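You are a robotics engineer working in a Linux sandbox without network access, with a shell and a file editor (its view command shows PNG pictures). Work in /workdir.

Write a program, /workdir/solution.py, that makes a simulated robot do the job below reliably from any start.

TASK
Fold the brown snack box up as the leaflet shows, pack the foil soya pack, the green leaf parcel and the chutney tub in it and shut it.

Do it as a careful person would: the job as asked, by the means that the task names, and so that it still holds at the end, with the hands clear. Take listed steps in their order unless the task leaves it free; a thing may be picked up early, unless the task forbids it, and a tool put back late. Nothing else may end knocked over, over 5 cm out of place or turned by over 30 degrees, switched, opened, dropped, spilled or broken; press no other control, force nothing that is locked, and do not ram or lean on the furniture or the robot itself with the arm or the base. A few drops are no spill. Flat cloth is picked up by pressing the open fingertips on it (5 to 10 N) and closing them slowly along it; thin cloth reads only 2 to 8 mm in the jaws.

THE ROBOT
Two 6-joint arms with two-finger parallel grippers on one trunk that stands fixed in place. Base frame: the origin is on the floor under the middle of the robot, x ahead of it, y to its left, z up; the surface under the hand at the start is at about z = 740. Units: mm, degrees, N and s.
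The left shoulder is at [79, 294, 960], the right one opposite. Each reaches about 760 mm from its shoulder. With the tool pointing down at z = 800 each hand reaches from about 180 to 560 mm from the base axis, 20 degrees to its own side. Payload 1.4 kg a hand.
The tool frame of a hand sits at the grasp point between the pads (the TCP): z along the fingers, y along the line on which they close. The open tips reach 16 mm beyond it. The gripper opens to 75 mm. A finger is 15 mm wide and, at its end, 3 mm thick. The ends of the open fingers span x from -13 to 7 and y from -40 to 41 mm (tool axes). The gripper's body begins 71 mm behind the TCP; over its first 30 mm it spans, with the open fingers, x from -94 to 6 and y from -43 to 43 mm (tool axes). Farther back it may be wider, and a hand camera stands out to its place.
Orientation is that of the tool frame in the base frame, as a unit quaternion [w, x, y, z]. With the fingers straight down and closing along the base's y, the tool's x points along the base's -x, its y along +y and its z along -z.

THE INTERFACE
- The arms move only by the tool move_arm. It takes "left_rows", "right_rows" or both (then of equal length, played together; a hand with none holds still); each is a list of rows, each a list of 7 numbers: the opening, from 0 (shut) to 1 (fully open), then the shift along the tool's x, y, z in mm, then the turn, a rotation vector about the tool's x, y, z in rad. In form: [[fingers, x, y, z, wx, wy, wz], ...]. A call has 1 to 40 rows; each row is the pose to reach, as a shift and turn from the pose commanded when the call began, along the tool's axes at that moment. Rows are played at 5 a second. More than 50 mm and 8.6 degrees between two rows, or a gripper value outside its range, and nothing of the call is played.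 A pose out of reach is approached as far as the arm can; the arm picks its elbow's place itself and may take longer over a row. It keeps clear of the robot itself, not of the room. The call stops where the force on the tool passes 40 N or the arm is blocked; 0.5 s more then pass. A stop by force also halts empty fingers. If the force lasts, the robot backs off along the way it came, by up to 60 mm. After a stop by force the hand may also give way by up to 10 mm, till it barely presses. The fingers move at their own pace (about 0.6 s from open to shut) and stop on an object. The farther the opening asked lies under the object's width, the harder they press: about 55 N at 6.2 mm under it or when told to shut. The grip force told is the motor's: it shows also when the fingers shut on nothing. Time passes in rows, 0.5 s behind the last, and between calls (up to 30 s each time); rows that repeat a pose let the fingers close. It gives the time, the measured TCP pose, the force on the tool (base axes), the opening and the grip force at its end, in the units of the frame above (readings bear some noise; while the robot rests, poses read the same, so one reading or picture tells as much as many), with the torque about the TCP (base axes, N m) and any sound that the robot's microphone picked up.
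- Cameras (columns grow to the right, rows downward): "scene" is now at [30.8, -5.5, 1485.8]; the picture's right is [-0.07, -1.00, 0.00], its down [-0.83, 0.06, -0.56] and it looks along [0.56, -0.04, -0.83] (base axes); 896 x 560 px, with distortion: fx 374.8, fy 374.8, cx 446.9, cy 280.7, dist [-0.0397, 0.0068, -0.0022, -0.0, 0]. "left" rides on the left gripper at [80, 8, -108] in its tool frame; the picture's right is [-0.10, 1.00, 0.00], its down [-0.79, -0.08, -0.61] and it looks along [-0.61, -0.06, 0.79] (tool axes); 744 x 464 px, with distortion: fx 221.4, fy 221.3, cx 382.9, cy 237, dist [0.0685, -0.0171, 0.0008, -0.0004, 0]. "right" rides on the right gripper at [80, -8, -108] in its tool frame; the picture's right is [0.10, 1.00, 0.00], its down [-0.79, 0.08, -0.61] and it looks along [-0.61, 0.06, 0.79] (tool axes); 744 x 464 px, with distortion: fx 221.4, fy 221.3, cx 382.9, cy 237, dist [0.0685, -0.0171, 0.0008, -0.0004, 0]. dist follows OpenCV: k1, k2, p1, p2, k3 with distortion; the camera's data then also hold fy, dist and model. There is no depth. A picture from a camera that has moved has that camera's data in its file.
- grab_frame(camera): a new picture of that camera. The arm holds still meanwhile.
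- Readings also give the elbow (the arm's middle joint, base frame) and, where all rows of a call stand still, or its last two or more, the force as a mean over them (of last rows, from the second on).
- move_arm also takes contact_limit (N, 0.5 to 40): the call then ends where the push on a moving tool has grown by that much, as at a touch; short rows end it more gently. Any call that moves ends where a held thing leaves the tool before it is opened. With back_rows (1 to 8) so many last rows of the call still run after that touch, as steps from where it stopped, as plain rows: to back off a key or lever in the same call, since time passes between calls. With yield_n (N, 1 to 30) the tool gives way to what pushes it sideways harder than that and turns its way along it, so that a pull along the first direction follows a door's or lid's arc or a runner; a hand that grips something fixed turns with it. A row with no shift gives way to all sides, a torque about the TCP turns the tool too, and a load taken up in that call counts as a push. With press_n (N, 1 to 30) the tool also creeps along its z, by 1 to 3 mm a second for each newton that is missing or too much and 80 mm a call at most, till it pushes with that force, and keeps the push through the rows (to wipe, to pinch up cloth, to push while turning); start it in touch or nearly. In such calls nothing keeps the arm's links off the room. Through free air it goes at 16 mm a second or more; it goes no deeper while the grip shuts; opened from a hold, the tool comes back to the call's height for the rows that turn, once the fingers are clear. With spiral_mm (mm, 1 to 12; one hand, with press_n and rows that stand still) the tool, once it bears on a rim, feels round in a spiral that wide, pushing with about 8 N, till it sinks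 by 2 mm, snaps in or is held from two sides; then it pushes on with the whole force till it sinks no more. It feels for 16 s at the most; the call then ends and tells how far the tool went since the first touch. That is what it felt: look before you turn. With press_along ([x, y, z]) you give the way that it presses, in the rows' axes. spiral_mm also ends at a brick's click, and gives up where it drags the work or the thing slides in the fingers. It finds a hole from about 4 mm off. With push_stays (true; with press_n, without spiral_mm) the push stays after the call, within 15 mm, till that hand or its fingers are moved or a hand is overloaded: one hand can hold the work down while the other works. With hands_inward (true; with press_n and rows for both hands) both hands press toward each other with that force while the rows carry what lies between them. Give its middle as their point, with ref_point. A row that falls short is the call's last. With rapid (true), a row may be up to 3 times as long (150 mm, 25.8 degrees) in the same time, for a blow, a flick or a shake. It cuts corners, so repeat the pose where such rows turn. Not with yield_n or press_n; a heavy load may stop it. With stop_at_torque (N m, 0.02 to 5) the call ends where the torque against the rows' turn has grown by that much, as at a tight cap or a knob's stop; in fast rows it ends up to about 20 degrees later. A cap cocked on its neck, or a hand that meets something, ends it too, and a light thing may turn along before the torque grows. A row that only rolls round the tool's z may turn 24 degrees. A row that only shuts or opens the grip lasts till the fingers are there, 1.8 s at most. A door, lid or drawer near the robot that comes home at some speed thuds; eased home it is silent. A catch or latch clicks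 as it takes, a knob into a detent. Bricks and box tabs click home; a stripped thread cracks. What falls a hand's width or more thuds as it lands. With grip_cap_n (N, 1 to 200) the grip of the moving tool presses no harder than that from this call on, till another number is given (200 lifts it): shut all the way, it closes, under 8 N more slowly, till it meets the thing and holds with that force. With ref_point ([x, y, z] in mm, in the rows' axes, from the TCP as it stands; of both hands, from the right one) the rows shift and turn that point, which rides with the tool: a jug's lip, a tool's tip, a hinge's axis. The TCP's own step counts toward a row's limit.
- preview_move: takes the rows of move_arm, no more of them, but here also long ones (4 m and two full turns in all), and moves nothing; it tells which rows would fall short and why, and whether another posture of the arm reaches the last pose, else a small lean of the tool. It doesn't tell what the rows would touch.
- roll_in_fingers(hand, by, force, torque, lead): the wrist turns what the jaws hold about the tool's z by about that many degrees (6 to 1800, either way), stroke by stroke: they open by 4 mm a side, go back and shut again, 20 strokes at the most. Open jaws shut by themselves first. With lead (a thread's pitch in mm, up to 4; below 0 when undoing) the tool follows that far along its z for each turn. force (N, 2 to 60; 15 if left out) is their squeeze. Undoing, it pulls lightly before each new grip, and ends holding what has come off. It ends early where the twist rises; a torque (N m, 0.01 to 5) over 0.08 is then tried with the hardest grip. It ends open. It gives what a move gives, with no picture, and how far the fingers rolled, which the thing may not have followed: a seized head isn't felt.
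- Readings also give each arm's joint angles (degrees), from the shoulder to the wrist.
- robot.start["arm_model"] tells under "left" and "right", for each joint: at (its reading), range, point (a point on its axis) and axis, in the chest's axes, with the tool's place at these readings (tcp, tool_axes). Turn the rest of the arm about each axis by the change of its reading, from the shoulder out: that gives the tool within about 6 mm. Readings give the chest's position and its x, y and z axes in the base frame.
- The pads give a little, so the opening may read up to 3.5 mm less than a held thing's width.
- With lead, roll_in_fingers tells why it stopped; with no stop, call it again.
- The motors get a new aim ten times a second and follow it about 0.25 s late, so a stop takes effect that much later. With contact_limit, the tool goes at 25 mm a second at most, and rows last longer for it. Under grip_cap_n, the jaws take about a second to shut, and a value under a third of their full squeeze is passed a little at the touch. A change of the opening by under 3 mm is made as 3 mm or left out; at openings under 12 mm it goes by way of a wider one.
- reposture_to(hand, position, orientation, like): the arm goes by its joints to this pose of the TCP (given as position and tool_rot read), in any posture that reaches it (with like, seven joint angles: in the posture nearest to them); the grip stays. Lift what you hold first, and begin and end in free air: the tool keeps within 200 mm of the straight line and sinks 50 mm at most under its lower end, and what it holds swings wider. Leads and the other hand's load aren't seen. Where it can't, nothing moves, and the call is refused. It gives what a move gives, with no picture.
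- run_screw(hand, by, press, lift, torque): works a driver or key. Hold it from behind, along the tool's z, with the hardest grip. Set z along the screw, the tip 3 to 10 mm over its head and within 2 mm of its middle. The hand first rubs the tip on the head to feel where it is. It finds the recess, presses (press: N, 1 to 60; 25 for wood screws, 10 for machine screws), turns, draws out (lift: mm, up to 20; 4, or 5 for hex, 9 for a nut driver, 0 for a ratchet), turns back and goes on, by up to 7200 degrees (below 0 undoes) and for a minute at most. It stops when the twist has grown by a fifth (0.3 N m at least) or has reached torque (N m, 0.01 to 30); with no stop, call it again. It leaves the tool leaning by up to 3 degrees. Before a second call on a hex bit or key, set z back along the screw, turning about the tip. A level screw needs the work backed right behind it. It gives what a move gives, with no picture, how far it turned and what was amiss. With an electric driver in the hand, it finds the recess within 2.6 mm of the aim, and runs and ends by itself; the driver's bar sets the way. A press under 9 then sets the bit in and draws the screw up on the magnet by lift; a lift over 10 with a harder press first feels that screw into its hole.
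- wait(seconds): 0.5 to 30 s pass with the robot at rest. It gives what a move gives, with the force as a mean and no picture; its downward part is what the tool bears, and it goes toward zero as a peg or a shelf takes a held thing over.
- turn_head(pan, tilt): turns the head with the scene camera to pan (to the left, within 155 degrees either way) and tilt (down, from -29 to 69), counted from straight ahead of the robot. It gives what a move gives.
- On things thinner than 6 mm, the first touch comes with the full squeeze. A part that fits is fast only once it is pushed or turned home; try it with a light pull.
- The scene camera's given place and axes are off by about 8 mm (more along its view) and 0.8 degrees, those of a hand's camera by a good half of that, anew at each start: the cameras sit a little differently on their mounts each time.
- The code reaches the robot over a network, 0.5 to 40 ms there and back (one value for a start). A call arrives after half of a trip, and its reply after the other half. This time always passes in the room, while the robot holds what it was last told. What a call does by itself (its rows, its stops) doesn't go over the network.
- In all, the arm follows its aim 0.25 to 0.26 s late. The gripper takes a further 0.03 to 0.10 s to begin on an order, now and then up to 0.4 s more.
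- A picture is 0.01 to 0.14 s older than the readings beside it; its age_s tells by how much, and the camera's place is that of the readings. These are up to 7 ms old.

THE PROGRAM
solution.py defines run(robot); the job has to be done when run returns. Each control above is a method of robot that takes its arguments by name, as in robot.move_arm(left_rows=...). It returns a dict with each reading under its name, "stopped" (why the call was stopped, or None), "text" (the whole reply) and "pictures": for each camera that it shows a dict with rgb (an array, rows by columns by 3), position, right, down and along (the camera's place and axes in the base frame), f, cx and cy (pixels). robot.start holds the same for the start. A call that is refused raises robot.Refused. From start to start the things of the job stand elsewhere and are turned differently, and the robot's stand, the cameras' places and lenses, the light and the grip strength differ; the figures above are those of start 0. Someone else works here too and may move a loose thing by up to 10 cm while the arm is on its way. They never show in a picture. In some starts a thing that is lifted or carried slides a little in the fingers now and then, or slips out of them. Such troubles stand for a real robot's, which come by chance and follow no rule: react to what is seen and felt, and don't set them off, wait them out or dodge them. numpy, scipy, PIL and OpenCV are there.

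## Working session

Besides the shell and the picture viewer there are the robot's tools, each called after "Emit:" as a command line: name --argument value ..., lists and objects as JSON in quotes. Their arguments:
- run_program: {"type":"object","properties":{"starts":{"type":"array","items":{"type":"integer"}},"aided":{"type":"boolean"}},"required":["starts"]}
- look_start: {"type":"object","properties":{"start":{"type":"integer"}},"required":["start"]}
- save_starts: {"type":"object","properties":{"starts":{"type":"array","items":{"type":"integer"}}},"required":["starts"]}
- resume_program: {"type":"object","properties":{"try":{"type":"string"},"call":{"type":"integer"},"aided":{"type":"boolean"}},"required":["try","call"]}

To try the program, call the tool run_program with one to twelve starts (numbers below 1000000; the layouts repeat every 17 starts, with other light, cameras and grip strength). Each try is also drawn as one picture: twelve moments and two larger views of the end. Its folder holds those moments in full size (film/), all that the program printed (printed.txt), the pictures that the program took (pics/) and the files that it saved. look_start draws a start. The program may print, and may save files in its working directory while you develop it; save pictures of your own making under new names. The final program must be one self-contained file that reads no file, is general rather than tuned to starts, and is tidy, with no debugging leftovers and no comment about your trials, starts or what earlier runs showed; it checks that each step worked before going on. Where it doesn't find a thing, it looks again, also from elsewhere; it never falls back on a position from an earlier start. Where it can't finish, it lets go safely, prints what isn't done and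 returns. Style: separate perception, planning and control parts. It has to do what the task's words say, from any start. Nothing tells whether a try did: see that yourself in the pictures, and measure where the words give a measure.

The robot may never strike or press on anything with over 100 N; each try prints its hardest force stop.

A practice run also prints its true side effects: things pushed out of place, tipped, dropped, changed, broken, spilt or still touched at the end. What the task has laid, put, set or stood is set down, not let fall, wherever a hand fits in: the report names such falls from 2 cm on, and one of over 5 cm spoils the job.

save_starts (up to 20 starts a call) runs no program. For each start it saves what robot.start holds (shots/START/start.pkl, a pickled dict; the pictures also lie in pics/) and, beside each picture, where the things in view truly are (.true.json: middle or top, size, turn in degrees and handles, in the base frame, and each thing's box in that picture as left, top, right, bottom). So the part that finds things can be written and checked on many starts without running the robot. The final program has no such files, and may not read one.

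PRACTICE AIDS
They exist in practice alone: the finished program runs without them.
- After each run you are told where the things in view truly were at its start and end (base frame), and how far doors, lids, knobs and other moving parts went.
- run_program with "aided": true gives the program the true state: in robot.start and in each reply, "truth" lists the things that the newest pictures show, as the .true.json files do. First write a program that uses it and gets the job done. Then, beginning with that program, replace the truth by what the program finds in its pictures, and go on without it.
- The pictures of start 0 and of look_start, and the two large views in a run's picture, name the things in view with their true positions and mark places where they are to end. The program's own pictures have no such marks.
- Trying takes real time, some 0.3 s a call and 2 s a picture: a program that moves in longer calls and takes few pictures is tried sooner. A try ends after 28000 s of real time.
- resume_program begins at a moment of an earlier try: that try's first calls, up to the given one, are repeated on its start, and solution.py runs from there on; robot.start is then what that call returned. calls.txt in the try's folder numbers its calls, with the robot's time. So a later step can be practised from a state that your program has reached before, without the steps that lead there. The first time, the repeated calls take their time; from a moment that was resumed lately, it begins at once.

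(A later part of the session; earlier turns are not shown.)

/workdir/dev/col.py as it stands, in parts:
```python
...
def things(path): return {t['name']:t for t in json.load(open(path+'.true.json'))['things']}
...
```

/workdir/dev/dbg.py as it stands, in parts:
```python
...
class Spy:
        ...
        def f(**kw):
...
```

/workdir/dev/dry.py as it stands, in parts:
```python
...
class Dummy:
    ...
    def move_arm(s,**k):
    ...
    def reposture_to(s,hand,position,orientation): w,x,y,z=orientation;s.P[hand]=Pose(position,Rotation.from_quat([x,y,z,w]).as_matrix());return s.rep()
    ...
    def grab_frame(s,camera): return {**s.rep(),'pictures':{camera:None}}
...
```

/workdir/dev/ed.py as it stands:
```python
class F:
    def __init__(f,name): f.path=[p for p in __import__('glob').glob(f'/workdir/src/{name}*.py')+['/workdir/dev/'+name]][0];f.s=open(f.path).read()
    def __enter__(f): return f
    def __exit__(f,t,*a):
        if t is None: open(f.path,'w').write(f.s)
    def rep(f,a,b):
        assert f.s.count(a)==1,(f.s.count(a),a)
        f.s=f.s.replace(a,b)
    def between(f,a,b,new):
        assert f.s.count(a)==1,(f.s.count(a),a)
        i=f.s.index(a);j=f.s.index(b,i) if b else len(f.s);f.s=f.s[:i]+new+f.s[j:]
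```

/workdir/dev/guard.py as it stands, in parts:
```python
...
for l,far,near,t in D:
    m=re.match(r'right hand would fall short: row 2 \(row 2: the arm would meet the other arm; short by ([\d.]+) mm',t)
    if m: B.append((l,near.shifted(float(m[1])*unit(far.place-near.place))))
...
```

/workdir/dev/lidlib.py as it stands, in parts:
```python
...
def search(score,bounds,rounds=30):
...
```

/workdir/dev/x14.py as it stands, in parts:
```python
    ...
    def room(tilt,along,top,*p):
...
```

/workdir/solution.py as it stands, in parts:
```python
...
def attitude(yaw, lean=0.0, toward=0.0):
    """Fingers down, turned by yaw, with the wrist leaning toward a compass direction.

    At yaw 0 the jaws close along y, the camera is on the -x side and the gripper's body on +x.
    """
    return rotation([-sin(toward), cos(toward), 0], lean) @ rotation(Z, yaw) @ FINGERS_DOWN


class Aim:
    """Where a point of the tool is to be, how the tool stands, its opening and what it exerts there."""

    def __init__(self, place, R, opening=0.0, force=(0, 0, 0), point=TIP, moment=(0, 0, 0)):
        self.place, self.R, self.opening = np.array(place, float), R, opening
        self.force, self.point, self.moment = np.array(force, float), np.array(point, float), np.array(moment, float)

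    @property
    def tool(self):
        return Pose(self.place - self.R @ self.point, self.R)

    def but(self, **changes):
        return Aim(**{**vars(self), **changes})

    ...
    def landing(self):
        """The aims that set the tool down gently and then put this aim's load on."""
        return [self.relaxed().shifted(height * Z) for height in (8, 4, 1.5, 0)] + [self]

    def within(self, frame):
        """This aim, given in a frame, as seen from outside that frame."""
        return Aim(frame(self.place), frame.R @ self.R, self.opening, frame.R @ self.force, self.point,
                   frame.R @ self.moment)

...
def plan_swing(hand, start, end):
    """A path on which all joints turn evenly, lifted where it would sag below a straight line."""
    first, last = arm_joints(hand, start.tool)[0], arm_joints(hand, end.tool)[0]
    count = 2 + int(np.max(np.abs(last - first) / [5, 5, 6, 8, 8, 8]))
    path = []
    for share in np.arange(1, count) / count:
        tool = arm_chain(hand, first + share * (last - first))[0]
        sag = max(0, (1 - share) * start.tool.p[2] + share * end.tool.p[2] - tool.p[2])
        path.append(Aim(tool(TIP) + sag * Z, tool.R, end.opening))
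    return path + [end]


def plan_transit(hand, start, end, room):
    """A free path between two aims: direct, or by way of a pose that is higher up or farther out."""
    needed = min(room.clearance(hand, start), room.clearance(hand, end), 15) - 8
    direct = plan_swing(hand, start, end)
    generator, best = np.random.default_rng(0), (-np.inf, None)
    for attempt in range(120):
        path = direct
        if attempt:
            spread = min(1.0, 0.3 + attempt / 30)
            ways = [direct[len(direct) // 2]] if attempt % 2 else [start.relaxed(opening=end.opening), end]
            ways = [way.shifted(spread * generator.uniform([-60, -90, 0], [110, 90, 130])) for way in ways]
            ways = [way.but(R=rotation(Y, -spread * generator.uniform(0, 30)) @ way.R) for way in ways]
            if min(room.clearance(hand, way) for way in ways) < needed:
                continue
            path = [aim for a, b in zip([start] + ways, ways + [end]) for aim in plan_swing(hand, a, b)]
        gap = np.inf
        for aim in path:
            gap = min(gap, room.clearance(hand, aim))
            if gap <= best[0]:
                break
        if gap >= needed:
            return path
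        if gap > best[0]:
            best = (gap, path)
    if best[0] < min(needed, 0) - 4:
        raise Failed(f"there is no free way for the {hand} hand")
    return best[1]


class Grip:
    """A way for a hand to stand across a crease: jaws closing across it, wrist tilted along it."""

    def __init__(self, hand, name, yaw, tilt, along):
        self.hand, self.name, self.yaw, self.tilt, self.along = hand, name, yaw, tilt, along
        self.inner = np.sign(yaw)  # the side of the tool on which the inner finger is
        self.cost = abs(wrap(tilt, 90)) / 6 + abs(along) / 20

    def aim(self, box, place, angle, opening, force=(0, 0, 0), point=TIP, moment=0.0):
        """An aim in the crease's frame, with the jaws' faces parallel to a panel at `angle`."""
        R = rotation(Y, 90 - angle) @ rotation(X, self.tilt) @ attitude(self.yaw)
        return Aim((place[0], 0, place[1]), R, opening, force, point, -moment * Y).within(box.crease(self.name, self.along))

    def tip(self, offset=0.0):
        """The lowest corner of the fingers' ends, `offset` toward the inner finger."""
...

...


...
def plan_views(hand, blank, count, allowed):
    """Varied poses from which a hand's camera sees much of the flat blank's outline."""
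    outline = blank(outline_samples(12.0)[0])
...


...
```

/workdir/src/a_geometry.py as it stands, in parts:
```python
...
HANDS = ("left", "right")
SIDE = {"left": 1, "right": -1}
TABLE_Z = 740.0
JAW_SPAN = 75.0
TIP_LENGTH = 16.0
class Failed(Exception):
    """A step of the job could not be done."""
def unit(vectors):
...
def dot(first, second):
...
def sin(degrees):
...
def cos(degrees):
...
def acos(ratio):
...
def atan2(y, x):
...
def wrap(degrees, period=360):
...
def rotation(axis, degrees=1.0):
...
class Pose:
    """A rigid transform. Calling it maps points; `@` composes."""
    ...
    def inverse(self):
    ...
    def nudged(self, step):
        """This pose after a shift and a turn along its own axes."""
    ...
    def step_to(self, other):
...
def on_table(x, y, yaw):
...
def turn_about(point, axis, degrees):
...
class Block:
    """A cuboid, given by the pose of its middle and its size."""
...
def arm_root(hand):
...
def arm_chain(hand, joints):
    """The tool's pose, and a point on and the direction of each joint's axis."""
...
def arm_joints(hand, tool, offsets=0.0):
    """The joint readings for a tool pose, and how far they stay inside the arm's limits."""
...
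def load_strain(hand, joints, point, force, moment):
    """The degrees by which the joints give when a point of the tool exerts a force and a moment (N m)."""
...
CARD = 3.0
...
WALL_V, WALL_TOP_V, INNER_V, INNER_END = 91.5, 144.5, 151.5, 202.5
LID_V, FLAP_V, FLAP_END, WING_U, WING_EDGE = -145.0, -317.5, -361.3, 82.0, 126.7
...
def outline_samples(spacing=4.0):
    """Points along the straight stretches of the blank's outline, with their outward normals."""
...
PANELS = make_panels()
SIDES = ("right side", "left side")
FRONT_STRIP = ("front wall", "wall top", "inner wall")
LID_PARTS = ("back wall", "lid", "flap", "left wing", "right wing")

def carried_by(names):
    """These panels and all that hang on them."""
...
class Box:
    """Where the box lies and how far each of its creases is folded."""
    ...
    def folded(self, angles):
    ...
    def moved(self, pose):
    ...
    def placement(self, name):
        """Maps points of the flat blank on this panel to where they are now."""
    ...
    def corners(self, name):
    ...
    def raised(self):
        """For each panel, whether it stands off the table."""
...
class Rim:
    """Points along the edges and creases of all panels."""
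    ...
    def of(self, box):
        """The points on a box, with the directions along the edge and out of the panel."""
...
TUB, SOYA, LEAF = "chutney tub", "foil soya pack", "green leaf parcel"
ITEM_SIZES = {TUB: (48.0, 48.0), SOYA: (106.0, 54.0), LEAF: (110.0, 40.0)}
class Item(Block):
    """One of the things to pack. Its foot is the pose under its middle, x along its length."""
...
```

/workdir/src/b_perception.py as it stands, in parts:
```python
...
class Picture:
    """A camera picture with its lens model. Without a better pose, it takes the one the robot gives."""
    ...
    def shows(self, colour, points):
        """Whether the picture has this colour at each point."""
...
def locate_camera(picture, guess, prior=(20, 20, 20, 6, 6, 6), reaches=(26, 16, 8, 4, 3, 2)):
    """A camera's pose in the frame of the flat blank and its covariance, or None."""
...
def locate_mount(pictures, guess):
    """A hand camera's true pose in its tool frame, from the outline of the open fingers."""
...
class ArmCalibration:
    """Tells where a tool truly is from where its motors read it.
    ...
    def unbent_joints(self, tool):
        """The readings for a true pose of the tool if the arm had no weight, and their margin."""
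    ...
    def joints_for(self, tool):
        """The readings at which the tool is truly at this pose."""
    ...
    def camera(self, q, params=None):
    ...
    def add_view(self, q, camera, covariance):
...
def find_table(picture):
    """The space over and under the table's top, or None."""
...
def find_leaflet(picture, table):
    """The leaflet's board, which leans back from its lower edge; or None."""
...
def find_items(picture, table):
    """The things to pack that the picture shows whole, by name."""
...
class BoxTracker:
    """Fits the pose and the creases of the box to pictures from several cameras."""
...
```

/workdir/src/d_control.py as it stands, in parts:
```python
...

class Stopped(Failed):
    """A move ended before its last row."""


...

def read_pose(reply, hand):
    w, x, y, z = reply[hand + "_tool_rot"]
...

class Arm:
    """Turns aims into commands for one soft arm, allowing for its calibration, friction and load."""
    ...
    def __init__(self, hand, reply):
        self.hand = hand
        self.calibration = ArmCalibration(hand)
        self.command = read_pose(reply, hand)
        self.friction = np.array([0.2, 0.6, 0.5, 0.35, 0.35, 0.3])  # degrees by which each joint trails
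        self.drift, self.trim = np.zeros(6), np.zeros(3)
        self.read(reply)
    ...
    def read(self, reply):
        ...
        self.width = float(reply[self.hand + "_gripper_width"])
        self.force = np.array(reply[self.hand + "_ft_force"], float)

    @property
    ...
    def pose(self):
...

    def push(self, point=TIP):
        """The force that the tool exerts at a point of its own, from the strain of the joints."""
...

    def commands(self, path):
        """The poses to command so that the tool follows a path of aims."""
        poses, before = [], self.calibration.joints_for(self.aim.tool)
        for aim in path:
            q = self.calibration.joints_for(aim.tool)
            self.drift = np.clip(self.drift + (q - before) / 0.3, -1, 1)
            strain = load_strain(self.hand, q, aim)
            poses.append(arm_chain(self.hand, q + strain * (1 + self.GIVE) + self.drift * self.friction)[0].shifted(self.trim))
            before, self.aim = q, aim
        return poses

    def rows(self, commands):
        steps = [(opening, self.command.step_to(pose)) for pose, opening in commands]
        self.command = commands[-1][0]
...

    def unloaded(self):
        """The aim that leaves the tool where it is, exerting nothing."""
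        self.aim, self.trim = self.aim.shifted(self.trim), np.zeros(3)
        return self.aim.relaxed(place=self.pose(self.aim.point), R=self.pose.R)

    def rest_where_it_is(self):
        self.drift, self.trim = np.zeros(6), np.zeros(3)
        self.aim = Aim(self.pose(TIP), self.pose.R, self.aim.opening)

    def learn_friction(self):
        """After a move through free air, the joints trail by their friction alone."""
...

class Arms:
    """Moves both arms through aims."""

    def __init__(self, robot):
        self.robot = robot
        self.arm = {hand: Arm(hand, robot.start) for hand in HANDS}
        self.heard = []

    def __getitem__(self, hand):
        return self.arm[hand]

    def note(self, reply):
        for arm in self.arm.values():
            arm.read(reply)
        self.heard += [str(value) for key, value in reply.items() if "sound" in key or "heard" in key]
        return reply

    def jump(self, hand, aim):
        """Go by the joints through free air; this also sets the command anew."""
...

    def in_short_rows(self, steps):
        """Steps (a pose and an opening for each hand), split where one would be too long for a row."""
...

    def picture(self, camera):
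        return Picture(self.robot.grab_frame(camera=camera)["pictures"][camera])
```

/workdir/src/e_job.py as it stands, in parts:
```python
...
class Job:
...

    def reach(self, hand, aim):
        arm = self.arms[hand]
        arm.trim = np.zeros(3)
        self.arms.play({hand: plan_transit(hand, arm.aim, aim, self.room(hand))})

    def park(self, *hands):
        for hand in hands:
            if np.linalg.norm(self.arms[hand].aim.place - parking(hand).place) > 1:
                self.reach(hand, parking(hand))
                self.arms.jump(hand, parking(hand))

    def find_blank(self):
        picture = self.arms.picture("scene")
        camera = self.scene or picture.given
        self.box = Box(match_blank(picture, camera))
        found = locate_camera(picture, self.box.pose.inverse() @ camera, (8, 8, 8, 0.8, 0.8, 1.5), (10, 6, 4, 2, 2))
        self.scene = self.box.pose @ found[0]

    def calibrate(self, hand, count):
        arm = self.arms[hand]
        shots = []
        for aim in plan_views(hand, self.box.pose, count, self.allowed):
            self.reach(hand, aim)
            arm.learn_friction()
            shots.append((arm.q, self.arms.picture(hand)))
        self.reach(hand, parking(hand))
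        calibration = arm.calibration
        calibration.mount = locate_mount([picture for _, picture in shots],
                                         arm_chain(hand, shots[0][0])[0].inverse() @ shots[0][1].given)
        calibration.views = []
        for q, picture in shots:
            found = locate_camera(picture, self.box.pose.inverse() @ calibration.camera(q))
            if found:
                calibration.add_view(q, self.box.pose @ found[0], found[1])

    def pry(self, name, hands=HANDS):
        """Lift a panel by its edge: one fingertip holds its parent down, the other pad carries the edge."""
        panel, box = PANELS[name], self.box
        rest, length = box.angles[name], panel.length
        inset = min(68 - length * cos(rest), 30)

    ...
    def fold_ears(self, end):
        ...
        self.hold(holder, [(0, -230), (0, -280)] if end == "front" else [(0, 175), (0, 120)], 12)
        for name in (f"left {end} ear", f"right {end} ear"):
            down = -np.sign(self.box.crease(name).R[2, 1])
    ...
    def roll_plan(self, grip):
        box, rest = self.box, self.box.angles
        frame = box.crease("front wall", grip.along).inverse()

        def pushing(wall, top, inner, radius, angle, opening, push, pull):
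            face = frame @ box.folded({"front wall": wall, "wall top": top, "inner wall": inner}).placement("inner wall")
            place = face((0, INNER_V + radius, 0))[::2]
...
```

View /workdir/pics/a.png

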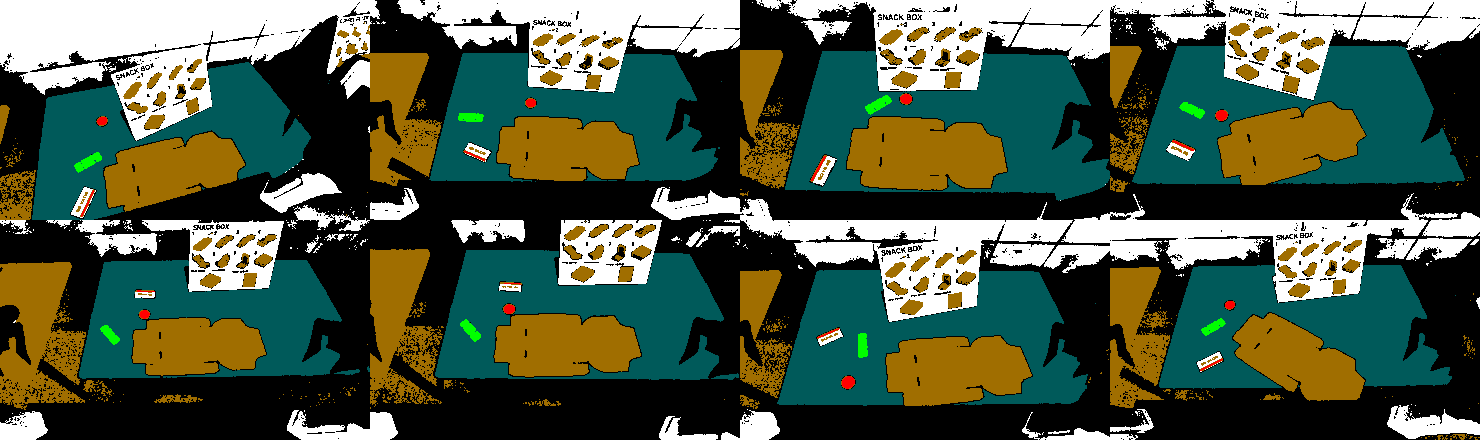

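```bash
cd /workdir/runs; for r in 032 035 046 050; do echo == $r; cut -c1-150 $r*/log.txt | sed 's/@([^)]*)//' | head -32; done; echo == 054;  cut -c1-130 054*/log.txt | head -30
```

```text
== 032
139 over right right side y-90 t-12 a0 32
144 leaned 52.8 [-1.8 -2.1  1.1]  RS=103 LS=80 RFE=-18 RBE=-18
145 over 15.6 [-15.2  -2.1  -4. ]  RS=149 RFE=-31 RBE=-31
149 look  RS=89 RFE=-18 RBE=-19
149 over right left side y90 t0 a-35 45
152 leaned 52.0 [ 5.  -1.6  7. ]  LS=113
153 over 19.0 [-6.1 -2.1 -1.3]  LS=146 LFE=-20 LBE=-20
154 ! stopped stopped in row 3 (right hand): the held thing left the tool; the commanded pose is now the measured one
157 look  LS=85 LFE=-6 LBE=-6
157 mark over
161 squeeze left left front ear y-90 t120 a-10
163 swept [3.9 6.3 9.7]  LS=102 LFE=2
164 squeezed 32.8 [0.4 1.  4.2]  LS=103
168 look  LS=85
168 squeeze left right front ear y-90 t-105 a10
170 swept [-1.3  2.2 16.1]  RS=114 RFE=1
171 squeezed 38.5 [-8.   2.4 13.9]  RS=110
175 look  RS=89
180 squeeze right left back ear y-90 t-105 a10
182 swept [ 7.9 -5.4 15.2]  LS=103 LBE=3
183 squeezed 35.1 [-0.1 -3.6  9.3]  
187 look  LS=85
187 AttributeError("'NoneType' object has no attribute 'hand'") ["experiment:job.squeeze_ear('left back ear','right');job.squeeze_ear('ri", "squeeze_e
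187 end  
== 035
157 move left right side y90 t0 a0
166 look  RS=88 LS=85 RFE=-18 LFE=-6 RBE=-19 LBE=-6
170 pinch left left front ear y-90 t60 a-8 -6.5 145
175 gripped 2.1  
176 peak [ 3.7 -4.2  6.7] [-5.9  5.5  0.8]  LFE=144
182 look  LFE=80
182 pinch left right front ear y-90 t-75 a8 1.6 162
187 gripped 2.3  RFE=2
188 peak [-0.2  2.4  0.1] [ 2.9 -4.3  1.3]  RFE=162
194 look  RFE=91
195 mark fears
199 pinch right left back ear y90 t-90 a8 -6.5 162
202 gripped 2.3  
203 peak [ 0.1 -2.3  1.3] [4.7 2.9 3. ]  LBE=159 FW=-2
208 look  LS=83 LBE=82
208 pinch right right back ear y90 t75 a-8 1.4 162
211 gripped 2.1  RBE=1
212 peak [-0.4 -1.  -0.1] [2.8 3.7 4.2]  RBE=162 FW=-0
217 look  RBE=83
218 mark ears
218 pry left inner wall y-90 t-24 a0 24
224 pried 57.5 [-10.1  -3.6   2.5]  WT=14 IW=18
228 look  WT=-0 IW=3
228 mark pry1
228 TypeError('cannot unpack non-iterable NoneType object') ['experiment:job.roll_front_wall()', 'roll_front_wall:grip, route = self.room().best(optio
228 end  
228 mark end
== 046
218 right left side y90 t20 a-45
230 lifted [392.0, 150.0, 761.0]  RS=89 LS=66 RFE=91 LFE=80 RBE=83 LBE=82
234 under  
236 down  LS=90 FW=15 WT=10 IW=9
236 mark down
237 roll [90.3 30.  33.5] [ 1.5 -1.2 -4.7] [-1.4 -0.1  0.5]  
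238 roll [78.4 30.  50.4] [ 0.6 -1.5 -4.3] [-2.4 -0.5 -0.4]  FW=20 WT=16 IW=13
239 roll [63.7 30.  63.8] [ 2.8 -1.5 -3.5] [-1.7 -0.3 -0.4]  LFE=82 FW=22 WT=32
240 roll [47.6 30.  74.8] [ 3.7  2.3 -6.1] [-2.2 -0.4 -1.5]  LFE=87 FW=39 WT=30 IW=10
241 roll [30.1 30.  83.5] [ 6.5  3.8 -7.7] [-1.2  0.1 -1.3]  FW=55 WT=26 IW=8
242 roll [11.1 30.  88.2] [ 8.5  6.5 -5.5] [-1.1  0.2 -2.4]  LFE=89 FW=70 WT=25
243 roll [-8.4 30.  88.5] [ 9.4  7.3 -3.8] [-0.7  0.2 -1.8]  FW=83
244 roll [-24.5  30.   79.4] [19.1  6.6 -2.4] [-1.1  0.2 -2.2]  FW=90 WT=42 IW=12
245 roll [-32.7  30.   66.7] [16.6  7.6 -0.4] [ 0.3  0.3 -2.8]  WT=64
246 roll [-34.9  30.   50.7] [11.5  7.6  0.5] [ 2.8  0.4 -2.5]  RFE=89 FW=80 WT=89 IW=20
247 roll [-29.6  30.   34. ] [7.3 7.4 4.7] [ 5.6  0.5 -5. ]  FW=86 WT=57 IW=87
247 mark rolled
248 squeeze 45.0 [2.7 2.4 8.8]  FW=88 WT=81 IW=72
249 squeeze 31.2 [4.8 3.2 7.1]  IW=76
250 ! stopped stopped in row 3 (left hand): the held thing left the tool; the commanded pose is now the measured one
251 squeeze 18.5 [4.7 3.9 9.3]  WT=74 IW=97
252 squeeze 8.6 [1.1 4.  9.3]  FW=90 WT=70 IW=110
252 mark squeezed
256 opened  IW=97
256 end  
256 mark end
== 050
276 look  RS=90 LS=90 RFE=90 LFE=90 RBE=83 LBE=79 FW=90 WT=82 IW=97
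276 mark locked
276 skip
284 ! stopped stopped in row 5 (left hand): the arm was blocked (hand on something outside); the commanded pose is now the measured one
284 left 34 125.7 8.2 [  0.   10.8   4.3 -12.1   6.5   0.3] [-3.3  4.  37. ]
293 ! stopped stopped in row 3 (left hand): the force on the tool passed its limit at 40 N (the readings are from after the stop); the commanded pose 
293 left 30 185.4 34.0 [ 0.   9.4  4.9 17.3  3.6  0.2] [-2.6  2.  36.9]
294 skip
294 end  
294 mark end
== 054
281 pinch right left back ear y90 t-93 a8 79.0 162
284 gripped 2.3 @(398,-14,741,-8,t0) RS=90 LS=90 RFE=90 LFE=90 RBE=83 LBE=79 FW=90 WT=82 IW=97
285 peak [ 6.9 -0.2  2.8] [ 0.1 -0.3 -0.8] @(397,-15,742,-9,t0) LBE=156
291 look @(396,-15,742,-10,t0) LBE=89
291 pinch right right back ear y90 t105 a-8 83.0 162
294 gripped 2.1 @(396,-16,742,-9,t0) 
295 peak [0.1 4.3 0.5] [ 0.  -3.7  1.3] @(396,-16,742,-9,t0) RBE=160
301 look @(396,-16,742,-10,t0) RBE=91
306 look @(396,-16,742,-10,t0) 
306 mark ears
312 right back wall y90 t0 a0
316 tilted [323.0, -355.0, 775.0] @(396,-12,754,-11,t6) IW=99
319 sweep @(399,-10,742,-11,t0) LID=15 FL=2
320 sweep @(399,-10,742,-10,t0) 
321 sweep @(399,-10,741,-10,t0) 
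322 sweep @(399,-10,741,-10,t0) LID=16
323 sweep @(399,-10,741,-10,t0) BW=80 LID=15
328 look @(399,-11,741,-10,t0) BW=23 LID=2
328 mark back
328 AssertionError() ['experiment:ears(job);raise_back(job)', "raise_back:A.go('right',W[-2],W[-3],W[-4],W[-5].backed(50),step=14)
328 end @(399,-11,741,-10,t0) 
328 mark end
```

```bash
cd /workdir/runs; for r in 049; do echo == $r; cut -c1-170 $r*/log.txt | sed 's/@([^)]*)//' | head -32; done
```

```text
== 049
255 held  RS=90 LS=91 RFE=90 LFE=90 RBE=83 LBE=82 FW=90 WT=70 IW=110
255 mark held
256 turn [ -0.3 -11.8   7.2] 89.9 69.4 109.1  
257 turn [ -1.6 -18.1  11.9] 90.0 70.0 110.0  
258 turn [ -1.2 -15.6  10.1] 89.9 71.2 108.9  
259 turn [ -0.7 -14.7  11.2] 89.9 71.2 108.9  
260 turn [-4.9 -4.7  8.1] 90.0 70.7 109.4  
261 turn [-6.9  1.9  3.2] 89.9 71.3 108.8  
262 turn [-7.1  1.9 -1.4] 89.9 71.4 108.7  
262 mark turned
266 press 8 [-9.7  1.1 -1.1] [ -4.6 -11.1   9.4] 89.9 73.1 107.1  WT=73 IW=107
267 press 14 [-10.5   1.9  -1.6] [ -1.6 -13.   13.8] 89.7 78.9 101.5  WT=79 IW=102
268 ! heard click, click
268 press 20 [-11.9   1.8   0.2] [ -1.3 -13.9  20.8] 89.6 80.8 99.6  WT=81 IW=100
269 ! stopped stopped in row 5 (left hand): the arm was blocked (hand on something outside); the commanded pose is now the measured one
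269 Stopped('stopped in row 5 (left hand): the arm was blocked (hand on something outside); the commanded pose is now the measured one') ["experiment:A.go('left',lock(box
269 end  IW=97
269 mark end
```

```bash
cd /workdir; cat > src/c_planning.py <<'E'


# ======================================================================================
# Planning: aims, free space, and the search for a way to carry out a manoeuvre
# ======================================================================================

FINGERS_DOWN = np.diag([-1.0, 1.0, -1.0])
TIP = np.array([0.0, 0.0, TIP_LENGTH])


def attitude(yaw, lean=0.0, toward=0.0):
    """Fingers down, turned by yaw, with the wrist leaning toward a compass direction.

    At yaw 0 the jaws close along y, the camera is on the -x side and the gripper's body on +x.
    """
    return rotation([-sin(toward), cos(toward), 0], lean) @ rotation(Z, yaw) @ FINGERS_DOWN


class Aim:
    """Where a point of the tool is to be, how the tool stands, its opening and what it exerts there.

    With `shut` the jaws squeeze what fills that opening. `box` is the box as it should be by then.
    With `touching` the fingers may be on the table, on flat card and on the panels and things named.
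    """

    def __init__(self, place, R, opening=0.0, force=(0, 0, 0), point=TIP, moment=(0, 0, 0), shut=False, box=None,
                 touching=None):
        self.place, self.R, self.opening = np.asarray(place, float), R, opening
        self.force, self.point, self.moment = np.array([force, point, moment], float)
        self.shut, self.box, self.touching = shut, box, touching

    @property
    def tool(self):
        return Pose(self.place - self.R @ self.point, self.R)

    def but(self, **changes):
        return Aim(**{**vars(self), **changes})

    def about(self, point):
        """The same pose, given by another point of the tool."""
        return self.but(place=self.tool(point), point=point)

    def shifted(self, shift, **changes):
        return self.but(place=self.place + shift, **changes)

    def relaxed(self, **changes):
        return self.but(force=(0, 0, 0), moment=(0, 0, 0), **changes)

    def opened(self, opening, **changes):
        return self.relaxed(opening=opening, shut=False, **changes)

    def backed(self, distance):
        return self.relaxed().shifted(-distance * self.R[:, 2])

    def lifted(self, height):
        return self.relaxed().shifted(height * Z)

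    def landing(self):
        """The aims that set the tool down gently and then put this aim's load on."""
        return [self.lifted(height) for height in (8, 4, 1.5, 0)] + [self]

    def within(self, frame):
        """This aim, given in a frame, as seen from outside that frame."""
        return self.but(place=frame(self.place), R=frame.R @ self.R, force=frame.R @ self.force,
                        moment=frame.R @ self.moment)

    def toward(self, other, share):
        turn, start = Pose(R=self.R).step_to(Pose(R=other.R))[3:], self.tool(other.point)
        return other.but(place=start + share * (other.place - start), R=self.R @ rotation(turn, share),
                         force=self.force + share * (other.force - self.force),
                         moment=self.moment + share * (other.moment - self.moment))


# Parked, the hands are out of the head's view of the table and their cameras look at it from the sides.
PARKING = {hand: Aim((270, 430 * SIDE[hand], 964), attitude(0, 28, 90 * SIDE[hand]), JAW_SPAN) for hand in HANDS}


def stacked(aims, field):
    return np.array([getattr(aim, field) for aim in aims], float)


def tool_poses(aims):
    return Pose([aim.tool.p for aim in aims], stacked(aims, "R"))


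def ball_row(start, end, count):
    return np.linspace(start, end, count, axis=-2)


FINGER_BALLS = np.vstack([ball_row([0, 1, 12, 4], [0, 2, -4, 5], 3), ball_row([-1, 4, -14, 7], [-9, 17, -58, 16], 4),
                          ball_row([-11, 2, 3, 3], [-19, 3, -8, 4], 2), [[-42, 16, -58, 15]],
                          ball_row([-27, 4, -20, 6], [-75, 12, -60, 14], 4)])
BODY_BALLS = np.vstack([[[x, y, -86, 19] for x in (-12, -44, -76) for y in (-26, 0, 26)],
                        ball_row([-44, 0, -120, 34], [-44, 0, -180, 34], 3),
                        ball_row([0, 0, -125, 10], [70, 0, -120, 10], 4), [[88, 0, -118, 27]]])
HAND_BALLS = np.vstack([FINGER_BALLS, FINGER_BALLS * [1, -1, 1, 1], BODY_BALLS])
RADII = np.r_[HAND_BALLS[:, 3], np.linspace(42, 36, 3), np.linspace(76, 42, 6), np.linspace(48, 68, 5)]
IS_FINGER = np.arange(len(RADII)) < 2 * len(FINGER_BALLS)
BELOW_ELBOW = np.arange(len(RADII)) < len(RADII) - 5
JAW_TRAVEL = (np.sign(HAND_BALLS[:, 1]) * IS_FINGER[:len(HAND_BALLS)] / 2)[:, None] * Y


def arm_balls(hand, tools, openings):
    """For a stack of tool poses, the centres of balls that cover fingers, gripper, camera and arm."""
    local = HAND_BALLS[:, :3] + openings[:, None, None] * JAW_TRAVEL
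    _, points, axes = arm_chain(hand, arm_joints(hand, tools)[0])
    _, shoulder, elbow, knuckle, wrist, _ = points.swapaxes(0, 1)
    hump = elbow + 30 * unit(np.cross(knuckle - elbow, axes[:, 1]))
    motor = knuckle + 0.84 * (wrist - knuckle) + 68 * unit(np.cross(wrist - knuckle, axes[:, 1]))
    return np.hstack([local @ tools.R.swapaxes(1, 2) + tools.p[:, None], ball_row(knuckle, motor, 3),
                      ball_row(hump, knuckle, 6), ball_row(shoulder, elbow, 5)])


def gaps_between(first, second):
    """The least distances between two stacks of arms."""
    squares = dot(first, first) + dot(second, second).swapaxes(1, 2) - 2 * first @ second.swapaxes(1, 2)
    return np.min(np.sqrt(np.abs(squares)) - RADII - RADII[:, None], axis=(1, 2))


class Room:
    """What the arms and the box have to keep clear of. Gaps are in mm beyond a safe distance."""

    STAND = Block(Pose((-50, 0, 449)), (400, 1400, 898))

    def __init__(self, calibrations):
        self.calibrations = calibrations
        self.table = self.box = None
        self.things = {}

    def gaps(self, hand, aims, other_aims):
        """By kind of obstacle, the gap at each of a hand's aims while the other hand is at its own."""
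        tools, openings, other = tool_poses(aims), stacked(aims, "opening"), OTHER[hand]
        q, margin = self.calibrations[hand].unbent_joints(tools)
        strain = load_strain(hand, q, *(stacked(aims, field) for field in ("point", "force", "moment")))
        commands = arm_chain(hand, q + 1.1 * strain)[0]
        balls, commanded = arm_balls(hand, tools, openings), arm_balls(hand, commands, openings)
        at_work = np.array([aim.touching is not None for aim in aims])[:, None] & IS_FINGER
        on_table_top = (stacked(aims, "force")[:, 2] < 0) & (stacked(aims, "place")[:, 2] < TABLE_Z + 2 * CARD)

        def least(name, distances):
            spared = np.array([name in (aim.touching or ()) for aim in aims])[:, None]
            return np.where(at_work, np.where(spared, np.inf, 3 * (distances - RADII) + 8), distances - RADII).min(1)

        gaps = {"reach": np.minimum(2 * (margin - 4), 3 * arm_joints(hand, commands)[1]),
                "stand": (self.STAND.distances([balls, commanded]) - RADII)[..., BELOW_ELBOW].min((0, 2)) - 16,
                "table": np.where(at_work, np.inf, balls[..., 2] - RADII - TABLE_Z - CARD).min(1),
                "table's edge": np.where(on_table_top, -self.table.distances(stacked(aims, "place")) - 10, np.inf),
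                "other arm": gaps_between(
                    commanded, arm_balls(other, tool_poses(other_aims), stacked(other_aims, "opening"))) - 20}
        gaps.update({name: least(name, thing.distances(balls)) for name, thing in self.things.items()})
        boxes = np.array([aim.box or self.box for aim in aims])
        distances = np.full((len(PANELS), *at_work.shape), np.inf)
        for box in set(boxes):
            found = box.distances(balls[boxes == box].reshape(-1, 3)).reshape(len(PANELS), -1, len(RADII))
            distances[:, boxes == box] = np.where(box.raised[:, None, None], found, np.inf)
        return {**gaps, **{name: least(name, found) for name, found in zip(PANELS, distances)}}

    def clearances(self, hand, aims, other_aim):
        return np.min(list(self.gaps(hand, aims, [other_aim]).values()), 0)

    def box_gaps(self, boxes):
        """The gaps of the box itself. Where it is too near to something already, it may stay as near."""
        boxes = [self.box, *boxes]
        rims = np.array([COARSE_RIM.of(box)[0] for box in boxes])
        gaps = {name: thing.distances(rims).min(1) - 4 for name, thing in {**self.things, "stand": self.STAND}.items()}
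        gaps["table's edge"] = 15 - self.table.distances([box.corners("base") for box in boxes]).max(1)
        return {"box and " + name: gap[1:] - min(gap[0], 0) for name, gap in gaps.items()}


def plan_swing(hand, start, end):
    """A path on which all joints turn evenly, lifted where it would sag below a straight line."""
    first, last = arm_joints(hand, start.tool)[0], arm_joints(hand, end.tool)[0]
    count = 2 + int(np.max(np.abs(last - first) / [5, 5, 6, 8, 8, 8]))
    shares = np.arange(1, count) / count
    tools = arm_chain(hand, first + shares[:, None] * (last - first))[0]
    tools.p[:, 2] = np.maximum(tools.p[:, 2], (1 - shares) * start.tool.p[2] + shares * end.tool.p[2])
    return [end.relaxed(place=p + R @ TIP, R=R, point=TIP) for p, R in zip(tools.p, tools.R)] + [end]


def plan_transit(room, hand, start, end, other_aim):
    """A free path between two aims: direct, or by way of poses that are higher up or farther out."""
    def clearance(aims):
        return room.clearances(hand, [aim.relaxed(touching=None, box=end.box) for aim in aims], other_aim).min()

    needed = min(clearance([start, end]), 15) - 8
    direct = plan_swing(hand, start, end)
    generator, best = np.random.default_rng(0), (clearance(direct), direct)
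    for attempt in range(1, 200):
        if best[0] >= needed:
            break
        spread = min(1.0, 0.3 + attempt / 30)
        ways = [direct[len(direct) // 2]] if attempt % 2 else [start.relaxed(opening=end.opening), end]
        ways = [way.shifted(spread * generator.uniform([-60, -90, 0], [110, 90, 130]),
                            R=rotation(Y, -spread * generator.uniform(0, 30)) @ way.R) for way in ways]
        path = [aim for a, b in zip([start] + ways, ways + [end]) for aim in plan_swing(hand, a, b)]
        best = max(best, (clearance(path), path), key=lambda option: option[0])
    if best[0] < min(needed, 0) - 6:
        raise Failed(f"there is no free way for the {hand} hand")
    return best[1]


def plan_views(room, hand, count):
    """Varied poses from which a hand's camera sees much of the flat blank's outline."""
    outline, middle = room.box.pose(outline_samples(12.0)[0]), room.box.pose([0, -40, 0])
    generator, views = np.random.default_rng(0), []
    for _ in range(4000):
        place = generator.uniform([250, -330, 810], [580, 330, 900])
        aim = Aim(place, attitude(*generator.uniform([-170, 0, 0], [170, 50, 360])), JAW_SPAN)
        sight = unit(aim.tool.inverse()(outline) - [80, 0, -108])
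        seen = (sight @ [-0.61, 0, 0.79] > 0.62) & (sight @ [0.79, 0, 0.61] > -0.1) & (sight[:, 0] < 0.08)
        if seen.mean() > 0.5 and np.linalg.norm(place - middle) < 340 + max(0, -SIDE[hand] * middle[1] - 150):
            views.append(aim)
    joints, margins = arm_joints(hand, tool_poses(views))
    usable = np.flatnonzero((margins > 12) & (room.clearances(hand, views, PARKING[OTHER[hand]]) > 25))
    chosen, weighted = list(usable[:1]), joints * [3, 1, 1, 1, 1.5, 0.5]
    while len(chosen) < min(count, len(usable)):
        chosen.append(usable[np.linalg.norm(weighted[usable, None] - weighted[chosen], axis=2).min(1).argmax()])
    return [views[index] for index in sorted(chosen, key=lambda index: -joints[index, 5])]


class Rehearsal:
    """Stands in for the arms while a manoeuvre is thought through, and notes where they would go."""

    def __init__(self):
        self.aims, self.visits, self.needs = dict(PARKING), {hand: [] for hand in HANDS}, {}

    def move(self, routes, **_):
        for leg in zip(*routes.values()):
            self.aims.update(zip(routes, leg))
            for hand in routes:
                self.visits[hand].append((self.aims[hand], self.aims[OTHER[hand]]))

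    def go(self, hand, *aims, **_):
        self.move({hand: aims})

    def unloaded(self, hand):
        return self.aims[hand].relaxed()

    def need(self, **gaps):
        self.needs.update(gaps)

    def ignore(self, *_, **__):
        """What does not lead a hand anywhere plays no part in a rehearsal."""

    reach = grasp = go
    settle = wait = confirm = clicked = ignore

    def least_gaps(self, room):
        found = [room.gaps(hand, *zip(*visits)) for hand, visits in self.visits.items() if visits]
        found.append(room.box_gaps({aim.box or room.box for visits in self.visits.values() for aim, _ in visits}))
        least = {}
        for name, gap in [entry for gaps in [*found, self.needs] for entry in gaps.items()]:
            least[name] = min(least.get(name, np.inf), np.min(gap))
        return least


class Near:
    """A setting that may stray from its best value, within a range and at a cost for each unit."""

    def __init__(self, best, low, high, cost):
        self.best, self.low, self.high, self.cost = best, low, high, cost

    def varied(self, value, change):
        return float(np.clip(round(value + change * (self.high - self.low)), self.low, self.high))


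class Plan:
    """A manoeuvre with all its settings, rated by their cost and by the room that it leaves."""

    AMPLE_GAP = 12.0

    def __init__(self, room, manoeuvre, settings, cost):
        self.manoeuvre, self.settings, self.box = manoeuvre, settings, room.box
        if "box_x" in settings:
            self.box = room.box.moved(on_table(settings["box_x"], settings["box_y"], settings["box_yaw"]))
        rehearsal = Rehearsal()
        self.outcome = self.run(rehearsal) or self.box
        self.gaps = rehearsal.least_gaps(room)
        self.clearance = min(self.gaps.values())
        self.penalty = cost + sum(0.6 * max(0, self.AMPLE_GAP - gap) + 4 * max(0, -gap) for gap in self.gaps.values())

    def run(self, arms):
        """Gives the box as the manoeuvre should leave it, or None if that is as before."""
        settings = {name: value for name, value in self.settings.items() if not name.startswith("box_")}
        return self.manoeuvre(arms, self.box, **settings)

    def __lt__(self, other):
        return self.penalty < other.penalty


def station(x, y, yaw):
    """Options that leave it to the search where the box is to stand."""
    return {"box_x": Near(x, 300, 470, 0.03), "box_y": Near(y, -150, 70, 0.03), "box_yaw": Near(yaw, -45, 45, 0.08)}


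def find_plan(room, manoeuvre, **options):
    """Search a manoeuvre's settings: each is a fixed value, a tuple of alternatives or a `Near`."""
    options = {**manoeuvre.__kwdefaults__, **options}
    ranges = {name: option for name, option in options.items() if isinstance(option, Near)}
    choices = {name: option if isinstance(option, tuple) else [getattr(option, "best", option)]
               for name, option in options.items()}
    generator = np.random.default_rng(0)

    def rated(settings):
        return Plan(room, manoeuvre, settings, sum(n.cost * abs(settings[name] - n.best) for name, n in ranges.items()))

    def improved(plan, rounds, spread):
        for _ in range(rounds):
            names = generator.permutation(list(ranges))[:generator.integers(1, 5)]
            changes = {name: ranges[name].varied(plan.settings[name], spread * generator.normal()) for name in names}
            plan = min(plan, rated({**plan.settings, **changes}))
        return plan

    plans = [rated(dict(zip(choices, values))) for values in product(*choices.values())]
    for count, effort, spread in ((8, 2, 0.4), (3, 6, 0.25), (1, 12, 0.12), (1, 6, 0.04)):
        if min(plans).penalty > 2:
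            plans = [improved(plan, effort * len(ranges), spread) for plan in sorted(plans)[:count]]
    return min(plans)
E
cd dev; python - <<'E'
from ed import F
with F('a') as f:
    f.rep('SIDE = {"left": 1, "right": -1}\n','SIDE = {"left": 1, "right": -1}\nOTHER = {"left": "right", "right": "left"}\n')
    f.rep('# ---- the things to pack','COARSE_RIM = Rim(22.0)\n\n\n# ---- the things to pack')
E
```

```text
(no output)
```

```bash
cd /workdir; mv src/d_control.py src/e_control.py; rm src/e_job.py; cat > src/d_manoeuvres.py <<'E'


# ======================================================================================
# Planning: the manoeuvres
#
# Each takes the arms (or a rehearsal), the box as it stands and the settings found by the search.
# Creases spring back by nearly half, so each is bent far past its place and held there for a while.
# ======================================================================================

EITHER_WAY = (90, -90)
PINCHED_CARD, PINCHED_WALL = 2.5, 9.0
ROLLED = {"front wall": 90, "wall top": 82, "inner wall": 98}
DOUBLE_WALL = (*FRONT_STRIP, "left front ear", "right front ear")
WORK_ZONE = Block(on_table(375, -140, 0), (410, 690, 1000))
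SLOTS = {TUB: (7, -54, 0), SOYA: (-36, 12, 79), LEAF: (43, 12, 101)}  # u, v and turn in the box


class Grip:
    """A way for a hand to stand across a crease: jaws closing across it, wrist tilted along it."""

    def __init__(self, name, yaw, tilt, along, touching=None):
        self.name, self.yaw, self.tilt, self.along = name, yaw, tilt, along
        self.touching = touching or carried_by([name])
        self.R = rotation(X, tilt) @ attitude(yaw)

    def aim(self, box, place, angle, opening, force=(0, 0, 0), point=TIP, moment=0.0):
        """An aim in the crease's frame (outward, up), with the jaws' faces parallel to a panel at `angle`."""
        return Aim((place[0], 0, place[1]), rotation(Y, 90 - angle) @ self.R, opening, force, point, -moment * Y,
                   box=box, touching=self.touching).within(box.crease(self.name, self.along))

    def tip(self, offset=0.0):
        """The lowest corner of the fingers' ends, `offset` toward the finger on the box's inside."""
        return np.array([6.0 * np.clip(self.tilt * self.yaw / 450, -1, 1), np.sign(self.yaw) * offset, TIP_LENGTH])

    def face(self, box, name):
        """Maps points of the flat blank on a panel into the crease's frame."""
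        return box.crease(self.name, self.along).inverse() @ box.placement(name)

    def pinch(self, box, angle, radius, press=0.0, moment=0.0):
        place = (radius * cos(angle), CARD / 2 + radius * sin(angle))
        aim = self.aim(box.folded({self.name: angle}), place, angle, PINCHED_CARD, moment=moment)
        return aim.but(force=-press * Z, shut=True)


def handle(box, along, tilt=0, height=14):
    """The aim that holds the box by its finished front wall."""
    return Grip("front wall", -90, tilt, along, DOUBLE_WALL).aim(box, (-3.5, height), 90, PINCHED_WALL).but(shut=True)


def approach(arms, hand, aim):
    arms.reach(hand, aim)
    arms.settle(hand)
    arms.confirm(hand)


def take_hold(arms, box, hand, aim, opening, distance=50):
    ready = aim.opened(opening, box=box)
    approach(arms, hand, ready.backed(distance))
    arms.go(hand, ready, step=12)
    arms.settle(hand, tolerance=2.5)
    arms.grasp(hand, aim.relaxed(), cap=45)


def release(arms, hand, aim, opening=30, distance=55):
    free = aim.opened(opening)
    arms.go(hand, free, hold=2)
    arms.go(hand, free.backed(distance), step=14)


def steady(arms, box, hand, spot, press, lean, swing, roll):
    """Hold the box down with the fingertips on flat card, `spot` along its middle line."""
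    heading = SIDE[hand] * (90 + swing)
    aim = Aim(box.pose((0, spot, CARD)), attitude(heading + roll, lean, heading), 14, -press * Z, box=box, touching=())
    aim = aim.but(point=TIP - np.clip(aim.R[2] * 12, -1, 1) * [6, aim.opening / 2 + 2, 0])
    approach(arms, hand, aim.lifted(70))
    arms.go(hand, *aim.landing(), step=16)
    return aim


def lift_off(arms, hand, box):
    aim = arms.unloaded(hand).but(box=box)
    arms.go(hand, aim, aim.lifted(70), step=14)


def slide(arms, box, *, goal, wall, hand=HANDS, yaw=EITHER_WAY, tilt=Near(0, -45, 45, 0.1),
          along=Near(0, -50, 50, 0.04), angle=Near(85, 60, 100, 0.1), percent=Near(100, 30, 100, 0.8)):
    """Take the box by a raised wall and slide it toward a pose."""
    way = box.pose.step_to(goal) * percent / 100
    stages = [box.moved(box.pose.nudged(share * way)) for share in np.linspace(0, 1, 6)]
    if wall == "front wall":
        route = [handle(stage, 0.6 * along, tilt, height=28) for stage in stages]
    else:
        route = [Grip(wall, yaw, tilt, along).pinch(stage, angle, 26) for stage in stages]
    take_hold(arms, box, hand, route[0], 40 + max(0, min(angle - box.angles[wall], 30)))
    arms.go(hand, *route[1:], step=12, turn=3)
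    arms.settle(hand, along=[X, Y], tolerance=3)
    release(arms, hand, arms.unloaded(hand), 40)
    return stages[-1]


def pry(arms, box, *, name, hand=HANDS, yaw=EITHER_WAY, tilt=Near(0, -25, 25, 0.3), along=Near(0, -35, 35, 0.1),
        lean=Near(45, 24, 45, 1.0)):
    """Lift a side by its edge: one fingertip holds the base down and the other pad carries the edge."""
    grip, rest, length = Grip(name, yaw, tilt, along), max(box.angles[name], 0), PANELS[name].length
    inset = min(68 - length * cos(rest), 30)

    def straddling(width):
        return grip.aim(box, (width / 2 + 1.5 - inset, CARD / 2), 87.5, width, -28 * Z, grip.tip())

    def rise(angle):
        return min(0.9, sin(rest) + inset / length * sin(angle))

    def leaning(angle):
        width = inset * cos(angle) + length * np.sqrt(1 - rise(angle)**2) - 3
        return grip.aim(box, (-inset, CARD), 90 + angle, width, -29 * Z, grip.tip(width / 2 + 1.5)).but(shut=True)

    approach(arms, hand, straddling(JAW_SPAN).backed(length * sin(rest) + 22))
    arms.go(hand, *straddling(JAW_SPAN).landing(), step=14)
    arms.go(hand, straddling(inset - 1.5 + length * cos(rest)).but(shut=True), hold=3,
            grip_cap_n=16 if rest < 8 else 12)
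    arms.go(hand, *map(leaning, np.linspace(0, lean, 5)[1:]), turn=4, step=8)
    here = arms.unloaded(hand)
    eased = here.about(grip.tip(here.opening / 2 + 1.5)).but(force=-7 * Z)
    free = eased.opened(JAW_SPAN, point=grip.tip(JAW_SPAN / 2 + 1.5))
    arms.go(hand, eased, free.lifted(4), free.backed(40).lifted(15), step=14)
    return box.folded({name: 90 - acos(rise(lean))})


def crease_over(arms, box, *, name, hand=HANDS, yaw=EITHER_WAY, tilt=Near(0, -25, 25, 0.3),
                along=Near(0, -35, 35, 0.1), lean=Near(40, 30, 45, 0.3)):
    """Bend a raised side far inward: one fingertip stands on the base and the other finger closes toward it."""
    grip = Grip(name, yaw, tilt, along)

    def stroke(angle, opening, push=0):
        return grip.aim(box, (-46, CARD), 90 + angle, opening, (-push, 0, -27), grip.tip(opening / 2 + 1.5))

    approach(arms, hand, stroke(0, JAW_SPAN).backed(68))
    arms.go(hand, *stroke(0, JAW_SPAN).landing(), step=14, grip_cap_n=25)
    arms.go(hand, *[stroke(share * lean, JAW_SPAN - 22 * share, 3 * share) for share in np.linspace(0, 1, 8)[1:]],
            *[stroke(lean, opening, min(5, opening / 6)) for opening in (46, 39, 32, 25, 18, 12, 7)])
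    arms.wait(18)
    arms.go(hand, stroke(lean, 7).but(force=-12 * Z), *[stroke(lean, opening).lifted(5) for opening in (20, 35, 50, 65)],
            stroke(10, JAW_SPAN).backed(8), stroke(10, JAW_SPAN).backed(70))
    return box.folded({name: 89})


def fold_ear(arms, box, *, name, spot, yaw=EITHER_WAY, tilt=Near(90, 60, 105, 0.15), lead=Near(0, 0, 25, 0.2),
             peak=Near(162, 140, 162, 1.5), lean=Near(25, 5, 45, 0.1), swing=Near(20, -30, 55, 0.03),
             roll=(180, 90, -90)):
    """Pinch an ear from above and turn it far inward, while the other hand holds the box down."""
    hand = "left" if "front" in name else "right"
    down, rest = -np.sign(box.crease(name).R[2, 1]), box.angles[name]
    grip, start = Grip(name, yaw, down * tilt, -8 * down), rest + lead
    steady(arms, box, OTHER[hand], spot, 12, lean, swing, roll)
    take_hold(arms, box, hand, grip.pinch(box, start, 40), min(JAW_SPAN, 40 + 120 * sin(lead)))
    arms.go(hand, *[grip.pinch(box, start + share * (peak - start), 40, 3, 0.1 * share)
                    for share in np.linspace(0, 1, 8)[1:]])
    arms.wait(15)
    route = [grip.pinch(box, 90 + share * (peak - 90), 40, 3 * share, 0.1 * share) for share in (0.66, 0.33, 0)]
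    arms.go(hand, *route)
    release(arms, hand, route[-1])
    lift_off(arms, OTHER[hand], route[-1].box)
    return route[-1].box


def roll_front_wall(arms, box, *, tilt=Near(-15, -30, 5, 0.3), along=Near(25, 0, 40, 0.15), side_yaw=EITHER_WAY,
                    side_tilt=Near(15, -30, 45, 0.1), side_along=Near(-35, -55, 30, 0.05), turn=Near(83, 72, 90, 0.5),
                    lean=Near(25, 5, 45, 0.1), swing=Near(20, -30, 55, 0.03), roll=(180, 90, -90)):
    """Raise the front wall, roll its inner half over the ears and press its tabs into the base."""
    grip, side = Grip("front wall", -90, tilt, along, DOUBLE_WALL), Grip("left side", side_yaw, side_tilt, side_along)
    wall, curl = box.angles["front wall"], box.angles["wall top"] + box.angles["inner wall"]
    rolled, holding = box.folded(ROLLED), side.pinch(box, 90, 24, 20, 0.1)

    def pushing(angles, radius, angle, opening, push, pull=0):
        stage = box.folded(dict(zip(FRONT_STRIP, angles)))
        face = grip.face(stage, "inner wall")
        return grip.aim(stage, face((0, INNER_V + radius, 0))[::2], angle, opening, face.R @ [0, pull, push],
                        grip.tip(opening / 2 + 2))

    def shoving(angle, lean, radius, push):
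        place = radius * np.array([cos(angle), sin(angle)])
        return grip.aim(box.folded({"front wall": angle}), place, lean, 45, -push * X, grip.tip(-22.5))

    def against(holding, route, **options):
        braced = [holding.but(force=holding.force - 0.6 * aim.force * [1, 1, 0], box=aim.box) for aim in route]
        arms.move({"left": route, "right": braced}, **options)

    lying = box.corners("inner wall")[:, 2].max() < TABLE_Z + 25
    if curl > 70 and not lying:
        route = [shoving(wall - 25, 45, 42, 0), shoving((wall + 90) / 2, 42, 42, 2), shoving(90, 42, 42, 4),
                 shoving(90, 65, 42, 4), shoving(90, 88, 38, 3)]
    else:
        route = [pushing((90 * share, 10, 8), max(28, 40 - 24 * share), 45 + 35 * share, 0, 3)
                 for share in np.linspace(0, 1, 8)[1:]]
        route = [grip.aim(box, (121, 2), 48, 0, point=grip.tip(-3)), grip.aim(box, (97, 2), 48, 0, point=grip.tip(-3)),
                 *route, pushing((90, 35, 15), 28, 85, 20, 7, 1), pushing((90, 60, 15), 28, 85, 35, 7, 1),
                 pushing((88, 88, 15), 30, 85, 70, 7, 1), pushing((88, 90, 45), 32, 88, 70, 9, 3)]
    approach(arms, "left", route[0].lifted(40))
    arms.go("left", route[0], step=12)
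    arms.settle("left")
    take_hold(arms, box, "right", holding, 34)
    if lying:  # tip the box, so that a finger fits under the wall
        arms.go("right", side.pinch(box, 82, 24).lifted(32), step=10)
    arms.go("left", route[1], step=8)
    arms.move({"left": [route[2]], "right": [holding.relaxed()]}, step=8)
    against(holding, route[2:], step=10)
    for opening, reach, height, press in ((45, 28, 30, 6), (30, 22, 26, 6), (18, 13, 24, 6), (0, 5, 24, 8)):
        against(holding, [grip.aim(rolled, (-reach, height), 90, opening, -press * Z, grip.tip(opening / 2))],
                hold=2, grip_cap_n=40)

    def locking(tilt, turn, opening, height, push, press=0, along=10):
        """The inner fingertip pushes the inner wall's foot outward; the other finger bears on the wall's top."""
        R = rotation(X, -tilt) @ attitude(-90 - turn)
        inner, outer = np.array([[6, -opening / 2, TIP_LENGTH], [0, opening / 2, TIP_LENGTH]])
        return Aim((-8.5, along, height), R, opening, push * X - press * Z, inner,
                   np.cross(R @ (outer - inner), -press * Z) / 1000, box=rolled,
                   touching=DOUBLE_WALL).within(box.crease("front wall"))

    arms.go("left", grip.aim(rolled, (-5, 24), 90, 30, point=grip.tip()), hold=3)
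    release(arms, "right", arms.unloaded("right"))
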